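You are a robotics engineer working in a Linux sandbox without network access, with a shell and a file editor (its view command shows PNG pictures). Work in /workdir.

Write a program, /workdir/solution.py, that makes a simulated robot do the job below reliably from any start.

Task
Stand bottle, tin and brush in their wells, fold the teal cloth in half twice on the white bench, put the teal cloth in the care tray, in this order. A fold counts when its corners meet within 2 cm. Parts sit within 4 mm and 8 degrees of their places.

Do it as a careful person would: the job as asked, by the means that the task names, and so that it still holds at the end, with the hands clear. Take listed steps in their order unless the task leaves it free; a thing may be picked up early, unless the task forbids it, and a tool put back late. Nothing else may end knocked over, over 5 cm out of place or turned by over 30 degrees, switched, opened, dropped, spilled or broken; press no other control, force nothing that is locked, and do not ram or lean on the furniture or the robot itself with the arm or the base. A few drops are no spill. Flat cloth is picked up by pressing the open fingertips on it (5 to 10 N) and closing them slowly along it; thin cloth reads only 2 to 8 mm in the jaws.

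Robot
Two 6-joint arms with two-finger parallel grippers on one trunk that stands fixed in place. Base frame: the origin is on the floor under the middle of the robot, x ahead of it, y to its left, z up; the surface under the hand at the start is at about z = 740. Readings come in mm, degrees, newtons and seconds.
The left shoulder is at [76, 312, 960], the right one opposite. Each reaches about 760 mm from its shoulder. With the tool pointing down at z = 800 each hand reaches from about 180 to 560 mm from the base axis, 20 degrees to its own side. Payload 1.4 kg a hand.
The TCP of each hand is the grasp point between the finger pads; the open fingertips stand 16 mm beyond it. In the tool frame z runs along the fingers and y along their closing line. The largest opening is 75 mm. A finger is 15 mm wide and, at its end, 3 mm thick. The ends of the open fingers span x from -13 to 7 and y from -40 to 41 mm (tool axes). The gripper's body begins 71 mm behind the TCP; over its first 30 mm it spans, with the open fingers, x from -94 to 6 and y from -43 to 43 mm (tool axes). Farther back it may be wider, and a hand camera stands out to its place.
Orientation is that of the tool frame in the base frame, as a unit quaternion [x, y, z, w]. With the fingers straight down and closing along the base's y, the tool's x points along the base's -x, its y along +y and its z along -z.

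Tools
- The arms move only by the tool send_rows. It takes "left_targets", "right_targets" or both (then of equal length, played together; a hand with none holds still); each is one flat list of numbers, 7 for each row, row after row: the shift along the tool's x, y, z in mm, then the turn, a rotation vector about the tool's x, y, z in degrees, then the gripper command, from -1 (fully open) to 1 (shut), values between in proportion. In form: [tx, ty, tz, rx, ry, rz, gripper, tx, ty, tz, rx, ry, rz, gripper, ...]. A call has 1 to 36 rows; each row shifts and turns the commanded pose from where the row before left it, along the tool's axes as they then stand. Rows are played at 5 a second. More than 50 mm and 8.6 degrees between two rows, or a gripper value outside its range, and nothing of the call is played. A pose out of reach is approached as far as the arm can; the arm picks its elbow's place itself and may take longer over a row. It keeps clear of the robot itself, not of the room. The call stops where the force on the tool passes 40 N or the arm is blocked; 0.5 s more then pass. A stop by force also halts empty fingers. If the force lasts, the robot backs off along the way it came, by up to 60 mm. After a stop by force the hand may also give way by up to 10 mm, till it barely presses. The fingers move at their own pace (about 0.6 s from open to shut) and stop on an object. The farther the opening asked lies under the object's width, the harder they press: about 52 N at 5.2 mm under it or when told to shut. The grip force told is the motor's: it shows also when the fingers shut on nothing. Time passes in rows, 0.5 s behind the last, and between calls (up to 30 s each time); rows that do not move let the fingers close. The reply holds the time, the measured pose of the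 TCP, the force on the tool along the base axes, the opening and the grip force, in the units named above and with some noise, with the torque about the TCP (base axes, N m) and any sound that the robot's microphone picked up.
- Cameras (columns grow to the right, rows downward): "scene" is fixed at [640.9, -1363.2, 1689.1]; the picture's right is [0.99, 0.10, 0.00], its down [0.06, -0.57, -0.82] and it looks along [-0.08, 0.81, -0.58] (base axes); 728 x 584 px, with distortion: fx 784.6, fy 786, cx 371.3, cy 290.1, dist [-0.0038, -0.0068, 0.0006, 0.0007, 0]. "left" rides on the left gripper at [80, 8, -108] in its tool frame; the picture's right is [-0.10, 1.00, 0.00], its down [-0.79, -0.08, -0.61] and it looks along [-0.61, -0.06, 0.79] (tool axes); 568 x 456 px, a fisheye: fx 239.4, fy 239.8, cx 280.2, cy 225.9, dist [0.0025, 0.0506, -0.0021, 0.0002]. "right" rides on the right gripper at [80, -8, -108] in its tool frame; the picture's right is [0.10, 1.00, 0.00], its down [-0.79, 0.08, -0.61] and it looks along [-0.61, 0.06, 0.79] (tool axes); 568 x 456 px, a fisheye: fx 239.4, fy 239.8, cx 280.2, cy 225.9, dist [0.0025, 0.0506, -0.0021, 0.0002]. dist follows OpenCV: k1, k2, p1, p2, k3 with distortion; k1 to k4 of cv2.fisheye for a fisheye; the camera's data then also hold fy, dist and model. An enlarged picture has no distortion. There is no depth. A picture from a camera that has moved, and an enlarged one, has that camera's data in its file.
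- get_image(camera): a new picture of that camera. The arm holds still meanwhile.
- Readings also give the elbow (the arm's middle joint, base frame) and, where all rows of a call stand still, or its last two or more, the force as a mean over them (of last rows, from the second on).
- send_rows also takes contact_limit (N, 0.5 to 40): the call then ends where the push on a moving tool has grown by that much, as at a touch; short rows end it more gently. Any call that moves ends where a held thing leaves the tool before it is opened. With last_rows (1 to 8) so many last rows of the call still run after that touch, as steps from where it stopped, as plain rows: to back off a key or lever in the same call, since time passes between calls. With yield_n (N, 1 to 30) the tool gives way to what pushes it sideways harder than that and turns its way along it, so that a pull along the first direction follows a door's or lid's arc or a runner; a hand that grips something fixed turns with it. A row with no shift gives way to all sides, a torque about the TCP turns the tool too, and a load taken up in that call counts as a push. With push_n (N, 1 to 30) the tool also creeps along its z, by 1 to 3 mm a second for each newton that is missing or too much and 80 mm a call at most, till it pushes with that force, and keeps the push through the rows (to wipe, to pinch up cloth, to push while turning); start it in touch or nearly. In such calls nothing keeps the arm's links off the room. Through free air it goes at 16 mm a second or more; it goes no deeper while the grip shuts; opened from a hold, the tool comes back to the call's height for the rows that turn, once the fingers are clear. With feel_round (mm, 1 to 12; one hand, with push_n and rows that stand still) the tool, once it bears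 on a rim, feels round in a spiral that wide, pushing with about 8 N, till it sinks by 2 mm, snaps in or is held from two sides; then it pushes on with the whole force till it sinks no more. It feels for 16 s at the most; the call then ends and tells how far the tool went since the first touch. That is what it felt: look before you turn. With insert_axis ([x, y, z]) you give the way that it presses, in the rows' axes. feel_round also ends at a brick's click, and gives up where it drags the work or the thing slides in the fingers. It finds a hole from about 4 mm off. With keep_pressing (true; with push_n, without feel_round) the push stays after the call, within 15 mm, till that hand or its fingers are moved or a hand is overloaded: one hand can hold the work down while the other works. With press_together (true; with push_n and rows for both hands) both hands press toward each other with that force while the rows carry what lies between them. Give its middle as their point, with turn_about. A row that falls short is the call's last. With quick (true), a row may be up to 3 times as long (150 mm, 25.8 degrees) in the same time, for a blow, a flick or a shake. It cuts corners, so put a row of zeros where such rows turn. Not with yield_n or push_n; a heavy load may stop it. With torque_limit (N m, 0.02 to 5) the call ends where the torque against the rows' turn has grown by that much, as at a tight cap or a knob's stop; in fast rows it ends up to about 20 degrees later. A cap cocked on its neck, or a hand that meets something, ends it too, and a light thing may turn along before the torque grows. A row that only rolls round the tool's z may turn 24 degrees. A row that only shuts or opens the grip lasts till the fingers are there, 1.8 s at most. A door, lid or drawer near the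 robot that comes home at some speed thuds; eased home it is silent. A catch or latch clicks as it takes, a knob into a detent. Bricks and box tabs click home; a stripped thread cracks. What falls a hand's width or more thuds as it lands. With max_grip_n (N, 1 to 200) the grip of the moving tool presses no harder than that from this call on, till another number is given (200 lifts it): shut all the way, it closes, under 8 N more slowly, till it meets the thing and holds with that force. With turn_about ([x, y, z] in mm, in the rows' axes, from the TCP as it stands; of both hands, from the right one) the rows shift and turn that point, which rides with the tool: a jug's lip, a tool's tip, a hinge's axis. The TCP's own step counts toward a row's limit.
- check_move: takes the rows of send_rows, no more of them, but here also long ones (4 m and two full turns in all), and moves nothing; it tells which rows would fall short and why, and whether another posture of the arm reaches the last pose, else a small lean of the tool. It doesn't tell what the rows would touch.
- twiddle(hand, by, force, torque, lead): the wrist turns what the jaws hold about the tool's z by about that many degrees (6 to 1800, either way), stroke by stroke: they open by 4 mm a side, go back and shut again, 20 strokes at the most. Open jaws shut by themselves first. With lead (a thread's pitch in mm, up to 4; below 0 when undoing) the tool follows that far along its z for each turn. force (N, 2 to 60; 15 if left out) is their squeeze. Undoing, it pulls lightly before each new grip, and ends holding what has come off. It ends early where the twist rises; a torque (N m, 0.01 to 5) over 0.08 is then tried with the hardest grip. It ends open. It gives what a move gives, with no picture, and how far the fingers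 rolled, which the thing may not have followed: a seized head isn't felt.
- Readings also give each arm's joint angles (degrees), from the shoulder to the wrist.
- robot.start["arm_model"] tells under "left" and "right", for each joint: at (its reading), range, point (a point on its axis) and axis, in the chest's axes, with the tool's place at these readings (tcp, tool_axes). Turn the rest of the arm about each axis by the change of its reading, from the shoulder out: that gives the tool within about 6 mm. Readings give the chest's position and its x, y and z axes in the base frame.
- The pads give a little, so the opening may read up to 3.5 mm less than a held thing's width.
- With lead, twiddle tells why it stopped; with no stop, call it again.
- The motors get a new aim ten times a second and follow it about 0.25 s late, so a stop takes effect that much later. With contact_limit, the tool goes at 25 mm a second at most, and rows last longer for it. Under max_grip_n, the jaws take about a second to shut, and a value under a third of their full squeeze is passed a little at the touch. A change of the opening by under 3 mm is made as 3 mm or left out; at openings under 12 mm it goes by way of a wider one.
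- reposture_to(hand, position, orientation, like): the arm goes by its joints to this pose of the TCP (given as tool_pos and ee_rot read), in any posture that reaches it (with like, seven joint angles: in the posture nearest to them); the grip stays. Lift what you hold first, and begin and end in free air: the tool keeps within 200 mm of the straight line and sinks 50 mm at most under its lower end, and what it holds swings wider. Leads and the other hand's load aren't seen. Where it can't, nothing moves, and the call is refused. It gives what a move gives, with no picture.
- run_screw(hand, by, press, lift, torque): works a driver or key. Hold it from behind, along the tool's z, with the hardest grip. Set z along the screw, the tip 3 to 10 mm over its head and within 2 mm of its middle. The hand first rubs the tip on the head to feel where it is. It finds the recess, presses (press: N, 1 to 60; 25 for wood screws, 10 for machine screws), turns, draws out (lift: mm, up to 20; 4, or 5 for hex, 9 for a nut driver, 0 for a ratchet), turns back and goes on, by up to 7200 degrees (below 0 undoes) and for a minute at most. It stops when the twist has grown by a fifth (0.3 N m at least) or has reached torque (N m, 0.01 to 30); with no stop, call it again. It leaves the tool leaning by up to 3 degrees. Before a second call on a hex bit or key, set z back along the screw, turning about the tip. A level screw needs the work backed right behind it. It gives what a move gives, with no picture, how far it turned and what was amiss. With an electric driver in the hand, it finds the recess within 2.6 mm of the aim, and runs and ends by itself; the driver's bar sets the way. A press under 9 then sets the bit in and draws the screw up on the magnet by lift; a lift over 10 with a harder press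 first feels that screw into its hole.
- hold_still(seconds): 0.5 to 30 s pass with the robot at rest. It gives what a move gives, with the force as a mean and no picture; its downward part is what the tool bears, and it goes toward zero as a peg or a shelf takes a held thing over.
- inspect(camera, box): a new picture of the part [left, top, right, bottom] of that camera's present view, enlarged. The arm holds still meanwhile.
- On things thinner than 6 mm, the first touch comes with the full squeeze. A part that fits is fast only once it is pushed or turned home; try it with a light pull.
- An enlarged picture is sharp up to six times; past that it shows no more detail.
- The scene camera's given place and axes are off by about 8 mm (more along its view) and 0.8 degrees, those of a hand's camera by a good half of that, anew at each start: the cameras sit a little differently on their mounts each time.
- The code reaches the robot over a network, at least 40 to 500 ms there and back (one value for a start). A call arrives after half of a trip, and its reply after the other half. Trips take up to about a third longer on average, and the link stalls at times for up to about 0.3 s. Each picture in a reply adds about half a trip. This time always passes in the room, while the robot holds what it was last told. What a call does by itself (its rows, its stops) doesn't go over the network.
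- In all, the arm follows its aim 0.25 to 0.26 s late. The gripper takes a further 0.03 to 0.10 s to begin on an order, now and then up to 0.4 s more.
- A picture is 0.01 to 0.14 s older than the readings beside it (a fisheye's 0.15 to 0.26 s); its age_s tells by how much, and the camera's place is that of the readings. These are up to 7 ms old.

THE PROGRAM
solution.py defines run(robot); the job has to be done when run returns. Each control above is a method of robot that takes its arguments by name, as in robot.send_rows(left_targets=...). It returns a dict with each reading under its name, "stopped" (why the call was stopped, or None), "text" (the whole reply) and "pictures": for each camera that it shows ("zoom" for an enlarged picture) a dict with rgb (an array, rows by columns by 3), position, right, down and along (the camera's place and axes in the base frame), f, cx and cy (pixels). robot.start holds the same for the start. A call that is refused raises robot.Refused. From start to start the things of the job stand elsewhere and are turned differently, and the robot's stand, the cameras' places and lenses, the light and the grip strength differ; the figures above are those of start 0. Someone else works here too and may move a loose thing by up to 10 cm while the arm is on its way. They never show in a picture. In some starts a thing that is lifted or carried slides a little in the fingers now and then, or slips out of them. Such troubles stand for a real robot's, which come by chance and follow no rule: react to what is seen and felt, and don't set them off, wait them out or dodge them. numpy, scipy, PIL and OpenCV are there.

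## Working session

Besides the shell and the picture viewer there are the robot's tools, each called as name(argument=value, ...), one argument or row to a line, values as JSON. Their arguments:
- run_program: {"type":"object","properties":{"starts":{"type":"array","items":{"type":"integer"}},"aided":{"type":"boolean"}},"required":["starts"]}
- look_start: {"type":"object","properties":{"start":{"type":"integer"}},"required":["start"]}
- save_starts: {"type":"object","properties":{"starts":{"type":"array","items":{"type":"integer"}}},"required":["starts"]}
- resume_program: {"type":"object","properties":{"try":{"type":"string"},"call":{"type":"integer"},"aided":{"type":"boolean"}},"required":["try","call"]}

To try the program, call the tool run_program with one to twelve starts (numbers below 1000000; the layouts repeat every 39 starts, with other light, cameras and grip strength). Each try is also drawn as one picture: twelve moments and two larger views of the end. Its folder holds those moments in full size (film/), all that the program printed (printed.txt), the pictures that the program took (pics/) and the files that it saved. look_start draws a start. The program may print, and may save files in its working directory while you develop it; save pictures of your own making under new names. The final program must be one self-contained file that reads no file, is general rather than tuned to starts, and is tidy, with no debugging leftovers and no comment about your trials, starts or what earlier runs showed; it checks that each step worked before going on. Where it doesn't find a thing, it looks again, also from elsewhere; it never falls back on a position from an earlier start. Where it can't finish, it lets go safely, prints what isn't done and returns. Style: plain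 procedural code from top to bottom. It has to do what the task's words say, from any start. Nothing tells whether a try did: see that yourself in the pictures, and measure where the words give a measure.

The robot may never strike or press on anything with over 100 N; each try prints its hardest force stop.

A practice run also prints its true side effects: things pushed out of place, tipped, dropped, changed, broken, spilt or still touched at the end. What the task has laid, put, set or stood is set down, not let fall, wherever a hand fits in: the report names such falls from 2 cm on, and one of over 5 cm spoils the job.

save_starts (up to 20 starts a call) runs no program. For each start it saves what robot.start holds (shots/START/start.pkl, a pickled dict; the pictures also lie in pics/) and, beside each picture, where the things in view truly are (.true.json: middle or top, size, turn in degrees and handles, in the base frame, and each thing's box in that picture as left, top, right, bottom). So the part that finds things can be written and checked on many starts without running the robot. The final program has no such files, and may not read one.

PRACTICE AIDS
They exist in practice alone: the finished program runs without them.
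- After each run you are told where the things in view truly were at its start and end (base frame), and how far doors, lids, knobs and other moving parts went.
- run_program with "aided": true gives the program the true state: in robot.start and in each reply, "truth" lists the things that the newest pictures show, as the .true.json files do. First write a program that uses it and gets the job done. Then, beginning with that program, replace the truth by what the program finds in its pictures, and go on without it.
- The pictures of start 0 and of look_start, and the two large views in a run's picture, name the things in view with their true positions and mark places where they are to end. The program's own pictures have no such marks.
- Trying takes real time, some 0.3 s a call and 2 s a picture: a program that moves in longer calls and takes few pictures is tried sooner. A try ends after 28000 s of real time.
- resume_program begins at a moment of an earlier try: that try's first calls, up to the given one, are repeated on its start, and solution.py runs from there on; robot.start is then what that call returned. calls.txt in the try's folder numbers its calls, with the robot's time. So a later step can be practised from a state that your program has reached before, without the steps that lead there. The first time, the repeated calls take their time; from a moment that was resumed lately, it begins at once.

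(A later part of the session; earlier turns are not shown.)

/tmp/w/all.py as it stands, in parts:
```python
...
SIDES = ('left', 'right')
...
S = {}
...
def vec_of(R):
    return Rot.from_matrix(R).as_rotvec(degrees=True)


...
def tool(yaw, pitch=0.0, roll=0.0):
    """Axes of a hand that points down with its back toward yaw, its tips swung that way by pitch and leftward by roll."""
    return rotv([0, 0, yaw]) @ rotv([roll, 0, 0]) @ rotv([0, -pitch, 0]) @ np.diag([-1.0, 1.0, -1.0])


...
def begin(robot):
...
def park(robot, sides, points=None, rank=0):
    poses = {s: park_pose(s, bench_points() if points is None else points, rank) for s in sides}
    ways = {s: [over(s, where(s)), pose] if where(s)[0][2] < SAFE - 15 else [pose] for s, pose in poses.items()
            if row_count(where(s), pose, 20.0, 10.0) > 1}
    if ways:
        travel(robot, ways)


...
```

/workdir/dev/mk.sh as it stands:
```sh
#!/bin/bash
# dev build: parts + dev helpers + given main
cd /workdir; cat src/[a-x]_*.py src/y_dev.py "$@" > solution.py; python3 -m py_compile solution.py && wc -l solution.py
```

```bash
cd /workdir; grep -v "picture" runs/020_start1/log.txt | awk '/PLAN/{c++} c==1' | cut -c1-190 | head -12; for s in 7 20 5 28 36 2 4; do echo == $s $(grep -E "centre|stopped|blocked|stretch|fell|reach" runs/020_start$s/log.txt | sed 's/.*stopped/stopped/' | cut -c1-140 | uniq | head -8); done; grep -h "^real" runs/020*/log.txt | tr '\n' ' '
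```

```text
PLAN bottle left 25.09996050213675 [295.  264.7 739.8] [439.1 -87.2 741.5]
  #52 t53.5 l n1 p[318.9 300.1 999.5] d[-0.6  0.1 -0.3] dR[ 0.2 -0.2  0.1] F[-1.7 -1.  -0.4] w75.0 g0.1  
  #53 t54.8 l n4 p[263.6 268.9 917.3] d[2.  0.1 2. ] dR[-0.1  1.   0. ] F[3.6 0.7 3.6] w75.0 g0.2  
  #54 t55.6 l n1 p[263.5 268.9 917.2] d[1.3 0.1 1.3] dR[-0.1  0.7  0. ] F[1.6 0.  0.2] w75.0 g0.1  
  FIT free bottle [0.88] foot [297.5 261.4 738.9] tilt [-0.8  0. ]  true [296.0, 257.0, 797.0] tilt 0 err [ 0.7  4.4 -1.1]
  #57 t56.6 l n2 p[263.2 269.  915.4] d[ 0.7  2.6 44.1] dR[-0.  1.  0.] F[1.4 0.7 0.9] w75.0 g0.1  
     TEXT ["left hand out of reach, approached as far as the arm can: row 1 (row 1: the arm would meet the robot's body; short by 20.0 mm and 0.0 degrees)"]
  #58 t57.4 l n1 p[263.2 269.  915.4] d[0. 0. 0.] dR[ 0.   0.1 -0. ] F[1.6 0.8 1. ] w75.0 g0.1  
  FIT free bottle [0.88] foot [297.7 261.2 738.8] tilt [-0.7  0. ]  true [296.0, 257.0, 797.0] tilt 0 err [ 1.   4.2 -1.2]
  #61 t58.4 l n9 p[263.8 269.5 914.6] d[-23.5   6.5  96.8] dR[-0.1  1.   0.1] F[-0.7 -0.5  1.3] w75.0 g0.1  
     TEXT ["left hand out of reach, approached as far as the arm can: row 1 (row 1: the arm would meet the robot's body; short by 10.0 mm and 0.0 degrees)"]
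  #62 t60.4 l n7 p[233.7 272.6 977.6] d[-1.  -1.6 -2.7] dR[ 0.1 -0.  -0.2] F[-0.4  0.2 -1.9] w75.0 g0.1  
== 7 centre [ 2.9 -2.1 0. ] centre [ 3.2 -1.3 0. ]
== 20 centre [-0.9 -0.9 0. ]
== 5
== 28 TEXT ["left hand out of reach, approached as far as the arm can: row 1 (row 1: the arm would meet the robot's body; short by 7.0 mm and
== 36 centre [-0.8 -2.3 0. ]
== 2
== 4
real time 657.8365323543549 real time 457.07981729507446 real time 495.892263174057 real time 548.4647369384766 real time 592.1164076328278 real time 505.98702573776245 real time 496.3826620578766 real time 554.4181723594666 
```

```bash
cd /workdir && cat > dev/m11.py <<'E'


def run(robot):
    import re
    begin(robot)
    park(robot, SIDES)
    out = []
    s = 'left'
    for y in (0, 150, 230, 300, 400):
        for z in (757, 810, 870, 915):
            for yaw, pitch in ((0, 0), (0, 20), (0, -15), (-90, 0), (-90, 20), (70, 0), (-45, 10)):
                poses = [(np.array([370.0, y, 950]), tool(yaw, pitch))] + [(np.array([x, y, z], float), tool(yaw, pitch)) for x in range(370, 110, -8)]
                p, R = S['aim'][s]; flat = []
                for p1, R1 in poses:
                    flat += [*(R.T @ (p1 - p)), *vec_of(R.T @ R1), -1]; p, R = p1, R1
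                t = robot.check_move(left_targets=[round(float(v), 4) for v in flat])['text']
                out.append((y, z, yaw, pitch, t))
    pickle.dump(out, open('probe.pkl', 'wb'))
E
dev/mk.sh dev/m11.py
```

```text
1821 solution.py
```

run_program(
  starts=[1],
  aided=true,
)

```text
start 1: the program crashed; ended at 0 s after 0 calls; force stops 0; side effects: none; picture: runs/021_start1/film.png
truly, at the start (base frame, mm): polish bottle middle [296.0, 257.0, 797.0], turned -176.0 degrees; wax tin middle [392.0, 289.0, 756.0], turned 0.0 degrees; upholstery brush middle [310.0, 366.0, 758.0], turned -129.0 degrees; teal cloth middle [371.0, -19.0, 741.0], its own corners [[184.0, 148.0, 741.0], [207.0, -195.0, 741.0], [549.0, -179.0, 741.0], [526.0, 164.0, 741.0]], 100% lying open; white bench top [495.0, -15.0, 740.0], turned -90.0 degrees; care tray top [311.0, -325.0, 744.0], turned -90.0 degrees; care tray middle [345.0, -325.0, 752.0], turned -90.0 degrees
truly, at the end (base frame, mm): polish bottle middle [296.0, 257.0, 797.0], turned -176.0 degrees; wax tin middle [392.0, 289.0, 756.0], turned 0.0 degrees; upholstery brush middle [310.0, 366.0, 758.0], turned -129.0 degrees; teal cloth middle [371.0, -19.0, 741.0], its own corners [[184.0, 148.0, 741.0], [207.0, -195.0, 741.0], [549.0, -179.0, 741.0], [526.0, 164.0, 741.0]], 100% lying open; white bench top [495.0, -15.0, 740.0], turned -90.0 degrees; care tray top [311.0, -325.0, 744.0], turned -90.0 degrees; care tray middle [345.0, -325.0, 752.0], turned -90.0 degrees
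Traceback (most recent call last):
  File "solution.py", line 1809, in run
    park(robot, SIDES)
    ~~~~^^^^^^^^^^^^^^
  File "solution.py", line 646, in park
    poses = {s: park_pose(s, bench_points() if points is None else points, rank) for s in sides}
                ~~~~~~~~~^^^^^^^^^^^^^^^^^^^^^^^^^^^^^^^^^^^^^^^^^^^^^^^^^^^^^^^
  File "solution.py", line 637, in park_pose
    poses.sort(key=lambda pose: 0.01 * (abs(pose[0][1] - arm_base(side)[1]) - pose[0][0]) - min(hides(side, pose, points), 30))
    ~~~~~~~~~~^^^^^^^^^^^^^^^^^^^^^^^^^^^^^^^^^^^^^^^^^^^^^^^^^^^^^^^^^^^^^^^^^^^^^^^^^^^^^^^^^^^^^^^^^^^^^^^^^^^^^^^^^^^^^^^^^
  File "solution.py", line 637, in <lambda>
    poses.sort(key=lambda pose: 0.01 * (abs(pose[0][1] - arm_base(side)[1]) - pose[0][0]) - min(hides(side, pose, points), 30))
                                                                                                ~~~~~^^^^^^^^^^^^^^^^^^^^
  File "solution.py", line 627, in hides
    eye = S['scene_view']['position']
          ~^^^^^^^^^^^^^^
KeyError: 'scene_view'
```

```bash
cd /workdir && python3 -c "
import pickle
o=pickle.load(open('runs/021_start1/probe.pkl','rb'))
for k in (0,3,85): print(o[k][:4],o[k][4][:420])
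"
```

```text
Traceback (most recent call last):
  File "<string>", line 3, in <module>
    o=pickle.load(open('runs/021_start1/probe.pkl','rb'))
                  ~~~~^^^^^^^^^^^^^^^^^^^^^^^^^^^^^^^^^^
FileNotFoundError: [Errno 2] No such file or directory: 'runs/021_start1/probe.pkl'
```

```bash
cd /workdir && sed -i "s/    begin(robot)$/    begin(robot); picture(robot, 'scene')/" dev/m11.py && dev/mk.sh dev/m11.py
```

```text
1821 solution.py
```

run_program(
  starts=[1],
  aided=true,
)

```text
start 1: the program ran to its end; ended at 12 s after 142 calls; force stops 0; side effects: none; picture: runs/022_start1/film.png
truly, at the start (base frame, mm): polish bottle middle [296.0, 257.0, 797.0], turned -176.0 degrees; wax tin middle [392.0, 289.0, 756.0], turned 0.0 degrees; upholstery brush middle [310.0, 366.0, 758.0], turned -129.0 degrees; teal cloth middle [371.0, -19.0, 741.0], its own corners [[184.0, 148.0, 741.0], [207.0, -195.0, 741.0], [549.0, -179.0, 741.0], [526.0, 164.0, 741.0]], 100% lying open; white bench top [495.0, -15.0, 740.0], turned -90.0 degrees; care tray top [311.0, -325.0, 744.0], turned -90.0 degrees; care tray middle [345.0, -325.0, 752.0], turned -90.0 degrees
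truly, at the end (base frame, mm): polish bottle middle [296.0, 257.0, 797.0], turned -176.0 degrees; wax tin middle [392.0, 289.0, 756.0], turned 0.0 degrees; upholstery brush middle [310.0, 366.0, 758.0], turned -129.0 degrees; teal cloth middle [371.0, -19.0, 741.0], its own corners [[184.0, 148.0, 741.0], [207.0, -195.0, 741.0], [549.0, -179.0, 741.0], [526.0, 164.0, 741.0]], 100% lying open; white bench top [495.0, -15.0, 740.0], turned -90.0 degrees; care tray top [311.0, -325.0, 744.0], turned -90.0 degrees; care tray middle [345.0, -325.0, 752.0], turned -90.0 degrees
```

```bash
cd /workdir && python3 -c "
import pickle
o=pickle.load(open('runs/022_start1/probe.pkl','rb'))
for k in (0,3,85): print(o[k][:4],o[k][4][:420])
"
```

```text
(0, 757, 0, 0) left hand would fall short: row 28, 29, 30, 31, 32, 33, 34 (row 28: the arm would meet the robot's body; short by 10.0 mm and 0.0 degrees; no clear posture reaches the last pose from here)
(0, 757, -90, 0) left hand would fall short: row 21, 22, 23, 24, 25, 26, 27, 28, 29, 30, 31, 32, 33, 34 (row 21: the arm would meet the robot's body; short by 10.0 mm and 0.0 degrees; no clear posture reaches the last pose from here)
(300, 757, 0, 20) left hand would fall short: row 11, 12, 13, 14, 15, 16, 17, 18, 19, 20, 21, 22, 23, 24, 25, 26, 27, 28, 29, 30, 31, 32, 33, 34 (row 11: the arm would meet the robot's body; short by 5.0 mm and 0.0 degrees; no clear posture reaches the last pose from here)
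```

```bash
cd /workdir && wc -l src/*.py dev/m*.py && cat dev/mk.sh && cat src/a_kin.py src/b_move.py
```

```text
   142 src/a_kin.py
   163 src/b_move.py
   176 src/c_see.py
   374 src/d_survey.py
   227 src/e_plan.py
   238 src/e_things.py
   294 src/e_wells.py
    87 src/f_cloth.py
   102 src/y_dev.py
    17 dev/m1.py
    15 dev/m10.py
    18 dev/m11.py
    57 dev/m2.py
   115 dev/m3.py
   148 dev/m3h.py
    16 dev/m4.py
    43 dev/m5.py
    11 dev/m6.py
   125 dev/m6h.py
    13 dev/m7.py
   101 dev/m7h.py
    16 dev/m8.py
    80 dev/m9.py
    32 dev/m_common.py
    15 dev/mont.py
  2625 total
#!/bin/bash
# dev build: parts + dev helpers + given main
cd /workdir; cat src/[a-x]_*.py src/y_dev.py "$@" > solution.py; python3 -m py_compile solution.py && wc -l solution.py
"""Stows bottle, tin and brush in their wells, folds the cloth twice and lays it in the tray.

Lengths are in mm and angles in degrees. A pose is a pair (place, axes). Poses are planned where they
truly are; a model of each arm's errors, fitted from its camera's pictures, turns them into readings.
"""
import cv2
import numpy as np
from scipy.ndimage import gaussian_filter1d
from scipy.optimize import least_squares
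from scipy.spatial import cKDTree
from scipy.spatial.transform import Rotation as Rot

SIDES = ('left', 'right')
SIGN = {'left': 1.0, 'right': -1.0}
UP = np.array([0.0, 0.0, 1.0])
BENCH = 740.0
S = {}


# ---------------------------------------------------------------- geometry and arms

def rotv(v):
    return cv2.Rodrigues(np.radians(np.asarray(v, float)))[0]


def vec_of(R):
    return Rot.from_matrix(R).as_rotvec(degrees=True)


def norm(v):
    return np.linalg.norm(v, axis=-1)


def unit(v):
    return np.asarray(v, float) / np.maximum(norm(v), 1e-9)[..., None]


def wrap(a, period=360.0):
    return (a + period / 2) % period - period / 2


def heading(v):
    return np.degrees(np.arctan2(v[1], v[0]))


def along(a):
    return np.array([np.cos(np.radians(a)), np.sin(np.radians(a)), 0.0])


def at(p, z):
    return np.array([p[0], p[1], z], float)


def tool(yaw, pitch=0.0, roll=0.0):
    """Axes of a hand that points down with its back toward yaw, its tips swung that way by pitch and leftward by roll."""
    return rotv([0, 0, yaw]) @ rotv([roll, 0, 0]) @ rotv([0, -pitch, 0]) @ np.diag([-1.0, 1.0, -1.0])


def arm_base(side):
    return np.array([60.0, 300.0 * SIGN[side], 960.0])


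def joints_for(side, p, R):
    """Joint angles that put the TCP at p with axes R, and their least distance from a limit."""
    z = R[:, 2]
    w = p - 166.4 * z - 44.0 * R[:, 0] - arm_base(side)
    psi = heading(w)
    out, across = along(psi), along(psi + 90)
    pitch = np.arctan2(z @ out, -z[2])
    swing = np.degrees(np.arcsin(np.clip(z @ across, -1, 1)))
    r = w @ out - 74.05 * np.sin(pitch) - 20.0
    h = w[2] + 74.05 * np.cos(pitch)
    c = (r * r + h * h - 264.0 ** 2 - 252.2 ** 2) / (2 * 264.0 * 252.2)
    bend = np.arccos(np.clip(c, -1, 1))
    lean = np.degrees(np.arctan2(r, h) - np.arctan2(252.2 * np.sin(bend), 264.0 + 252.2 * np.cos(bend)))
    elbow = np.degrees(bend) + 13.77
    wrist = 180 - np.degrees(pitch) - lean - elbow
    x0 = -(out * np.cos(pitch) + UP * np.sin(pitch))
    spin = np.degrees(np.arctan2(-x0 @ R[:, 1], x0 @ R[:, 0]))
    s = SIGN[side]
    stretch = np.degrees(bend) - 12 - 100 * max(c - 1, 0)
    room = min(118 - lean, lean + 88, 175 - elbow, stretch, 88 - abs(wrist), 88 - abs(swing), 118 - abs(spin), 130 - abs(psi))
    return np.array([-s * psi, lean, elbow, wrist, 90 + s * swing, -s * spin]), room


def links(side, q):
    """Places of shoulder, elbow, wrist and the hand's pivot at these joint angles."""
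    out = along(-SIGN[side] * q[0])
    a = np.radians([q[1], q[1] + q[2] - 13.77, q[1] + q[2] + q[3]])
    steps = np.array([264.0, 252.2, 74.05])[:, None] * (np.sin(a)[:, None] * out + np.cos(a)[:, None] * UP)
    return arm_base(side) + 20 * out + np.vstack([np.zeros(3), np.cumsum(steps, 0)])


def pose_for(side, q):
    s = SIGN[side]
    R = tool(-s * q[0], 180 - q[1] - q[2] - q[3]) @ rotv([-s * (q[4] - 90), 0, 0]) @ rotv([0, 0, -s * q[5]])
    return links(side, q)[3] + 166.4 * R[:, 2] + 44.0 * R[:, 0], R


# The errors of an arm: shift of its base (3), offsets of its joints (6), sag of its wrist (1),
# shift and turn of its camera on the mount (6). ERROR_SPREAD is what to expect of each.
ERROR_SPREAD = np.array([15, 8, 5, 1, 0.8, 0.8, 3, 2, 2.5, 0.5, 4, 4, 4, 0.4, 0.4, 0.4])


def joint_errors(q, errors):
    d = errors[3:9].copy()
    d[3] += (0.4 + errors[9]) * np.sin(np.radians(q[1] + q[2] + q[3]))
    return d


def true_pose(side, pose, errors=None):
    """Where the hand is when it reads this pose."""
    errors = S['errors'][side] if errors is None else errors
    q = joints_for(side, *pose)[0]
    p0, R0 = pose_for(side, q)
    p1, R1 = pose_for(side, q + joint_errors(q, errors))
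    return pose[0] + p1 - p0 + errors[:3], R1 @ R0.T @ pose[1]


def reading_for(side, pose):
    """What the hand reads when it is at this pose."""
    errors = S['errors'][side]
    p = pose[0] - errors[:3]
    q = joints_for(side, p, pose[1])[0]
    p0, R0 = pose_for(side, q)
    p1, R1 = pose_for(side, q - joint_errors(q, errors))
    return p + p1 - p0, R1 @ R0.T @ pose[1]


def room_at(side, pose):
    """How far the joints stay from their limits at this pose; below zero it is out of reach."""
    return min(joints_for(side, pose[0] - S['errors'][side][:3], pose[1])[1] + 3, joints_for(side, *reading_for(side, pose))[1])


def leaned(side, pose, room=4.0, most=60):
    """The pose with the fingertips swung away from the arm's base by no more than its reach asks."""
    across = along(heading(pose[0] - arm_base(side)) + 90)
    for lean in range(0, most + 1, 2):
        R = rotv(-across * lean) @ pose[1]
        if room_at(side, (pose[0], R)) >= room:
            break
    return pose[0], R


# ---------------------------------------------------------------- moving

def note(reply):
    if 'left_tool_pos' in reply:
        S['last'] = reply
    return reply


def reading(side):
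    r = S['last']
    return np.array(r[side + '_tool_pos'], float), Rot.from_quat(r[side + '_ee_rot']).as_matrix()


def where(side):
    return true_pose(side, reading(side))


def width(side):
    return S['last'][side + '_gripper_width']


def force(side):
    return np.array(S['last'][side + '_contact_force'], float)


def grip_for(opening):
    return float(np.clip(1 - opening / 37.5, -1, 1))


def begin(robot):
    S.clear()
    note(robot.start)
    S['errors'] = {s: np.zeros(16) for s in SIDES}
    S['sightings'] = {s: [] for s in SIDES}
    S['tips'] = {s: [] for s in SIDES}
    S['things'], S['seated'] = {}, []
    S['aim'] = {s: reading(s) for s in SIDES}
    S['grip'] = {s: grip_for(width(s)) if S['last'][s + '_grasp_force'] < 3 else 1.0 for s in SIDES}


def play(robot, paths, **options):
    """Plays rows (reading's place, axes, grip) on one hand or both. Gives why they ended early, or None."""
    n = max(len(rows) for rows in paths.values())
    paths = {s: rows + rows[-1:] * (n - len(rows)) for s, rows in paths.items()}
    for first in range(0, n, 36):
        targets = {}
        for s, rows in paths.items():
            p, R = S['aim'][s]
            flat = []
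            for p1, R1, g in rows[first:first + 36]:
                flat += [*(R.T @ (p1 - p)), *vec_of(R.T @ R1), g]
                p, R = p1, R1
            targets[s + '_targets'] = [round(float(x), 4) for x in flat]
            S['aim'][s], S['grip'][s] = (p, R), g
        why = note(robot.send_rows(**targets, **options))['stopped']
        log_play(paths, options)  #DEV
        if not why and 'push_n' not in options and any(norm(reading(s)[0] - S['aim'][s][0]) > 30 for s in paths):
            why = 'fell short'
        if why or 'push_n' in options:
            take_up(paths)
        if why:
            return why
    return None


def take_up(sides, share=1.0):
    """Draws what the hands are believed to be told toward what they read."""
    for s in sides:
        (p, R), (p1, R1) = S['aim'][s], reading(s)
        S['aim'][s] = p + share * (p1 - p), R @ rotv(share * vec_of(R.T @ R1))


def row_count(a, b, step, turn):
    return max(norm(b[0] - a[0]) / step, norm(vec_of(a[1].T @ b[1])) / turn)


def straight(a, b, n):
    v = vec_of(a[1].T @ b[1])
    return [(a[0] + (b[0] - a[0]) * k / n, a[1] @ rotv(v * k / n)) for k in range(1, n + 1)]


def by_joints(side, a, b, step, turn):
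    qa, qb = joints_for(side, *a)[0], joints_for(side, *b)[0]
    fine = [pose_for(side, qa + (qb - qa) * k / 30) for k in range(31)]
    n = max(1, int(np.ceil(30 * max(row_count(u, v, step, turn) for u, v in zip(fine, fine[1:])))))
    return [pose_for(side, qa + (qb - qa) * k / n) for k in range(1, n + 1)]


def move(robot, goals, step=25.0, turn=7.0, **options):
    """Takes the hands on straight lines through their poses, in step with each other."""
    goals = {s: [reading_for(s, pose) for pose in (g if isinstance(g, list) else [g])] for s, g in goals.items()}
    here = {s: S['aim'][s] for s in goals}
    paths = {s: [] for s in goals}
    for k in range(max(len(g) for g in goals.values())):
        there = {s: g[min(k, len(g) - 1)] for s, g in goals.items()}
        n = max(1, int(np.ceil(max(row_count(here[s], there[s], step, turn) for s in goals))))
        for s in goals:
            paths[s] += [(*pose, S['grip'][s]) for pose in straight(here[s], there[s], n)]
        here = there
    return play(robot, paths, **options)


def travel(robot, goals, step=40.0, turn=8.0):
    """Takes the hands through free air by their joints, never much below the lower end of a leg."""
    paths = {}
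    for s, g in goals.items():
        here, paths[s] = S['aim'][s], []
        for pose in g if isinstance(g, list) else [g]:
            there = reading_for(s, pose)
            floor = min(here[0][2], there[0][2])
            for p, R in by_joints(s, here, there, 0.9 * step, turn)[:-1]:
                for z in np.arange(floor, p[2], -5.0):
                    if joints_for(s, at(p, z), R)[1] > 0:
                        p = at(p, z)
                        break
                paths[s].append((p, R))
            paths[s].append(there)
            here = there
        rows, here = [], S['aim'][s]
        for pose in paths[s]:
            rows += straight(here, pose, max(1, int(np.ceil(row_count(here, pose, 49.0, 8.5)))))
            here = pose
        paths[s] = [(*pose, S['grip'][s]) for pose in rows]
    why = play(robot, paths)
    take_up(goals, 0.3)
    return why


def nudge(robot, shifts, step=10.0, **options):
    """Shifts the hands by so much from what they were last told."""
    n = max(1, int(np.ceil(max(norm(d) for d in shifts.values()) / step)))
    paths = {s: [(S['aim'][s][0] + d * k / n, S['aim'][s][1], S['grip'][s]) for k in range(1, n + 1)] for s, d in shifts.items()}
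    return play(robot, paths, **options)


def correct(robot, goals, gain=1.0, step=10.0):
    """Tells the hands to go as far as they truly are from their poses."""
    paths = {}
    for s, pose in goals.items():
        (p, R), (p1, R1), here = reading_for(s, pose), reading(s), S['aim'][s]
        there = here[0] + gain * (p - p1), rotv(gain * vec_of(R @ R1.T)) @ here[1]
        paths[s] = [(*x, S['grip'][s]) for x in straight(here, there, 1 + int(row_count(here, there, step, 4.0)))]
    return play(robot, paths)


def settle(robot, goals, within=0.8, tries=4):
    """Corrects the hands till they have truly got to their poses."""
    for _ in range(tries):
        off = {s: pose for s, pose in goals.items() if row_count(where(s), pose, within, within) > 1}
        if not off or correct(robot, off, 0.85):
            break


def set_grip(robot, sides, opening, rows=1, **options):
    g = grip_for(opening)
    paths = {s: [(*S['aim'][s], S['grip'][s] + (g - S['grip'][s]) * k / rows) for k in range(1, rows + 1)] for s in sides}
    return play(robot, paths, **options)


def wait(robot, sides, rows=1, **options):
    return play(robot, {s: [(*S['aim'][s], S['grip'][s])] * rows for s in sides}, **options)
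```

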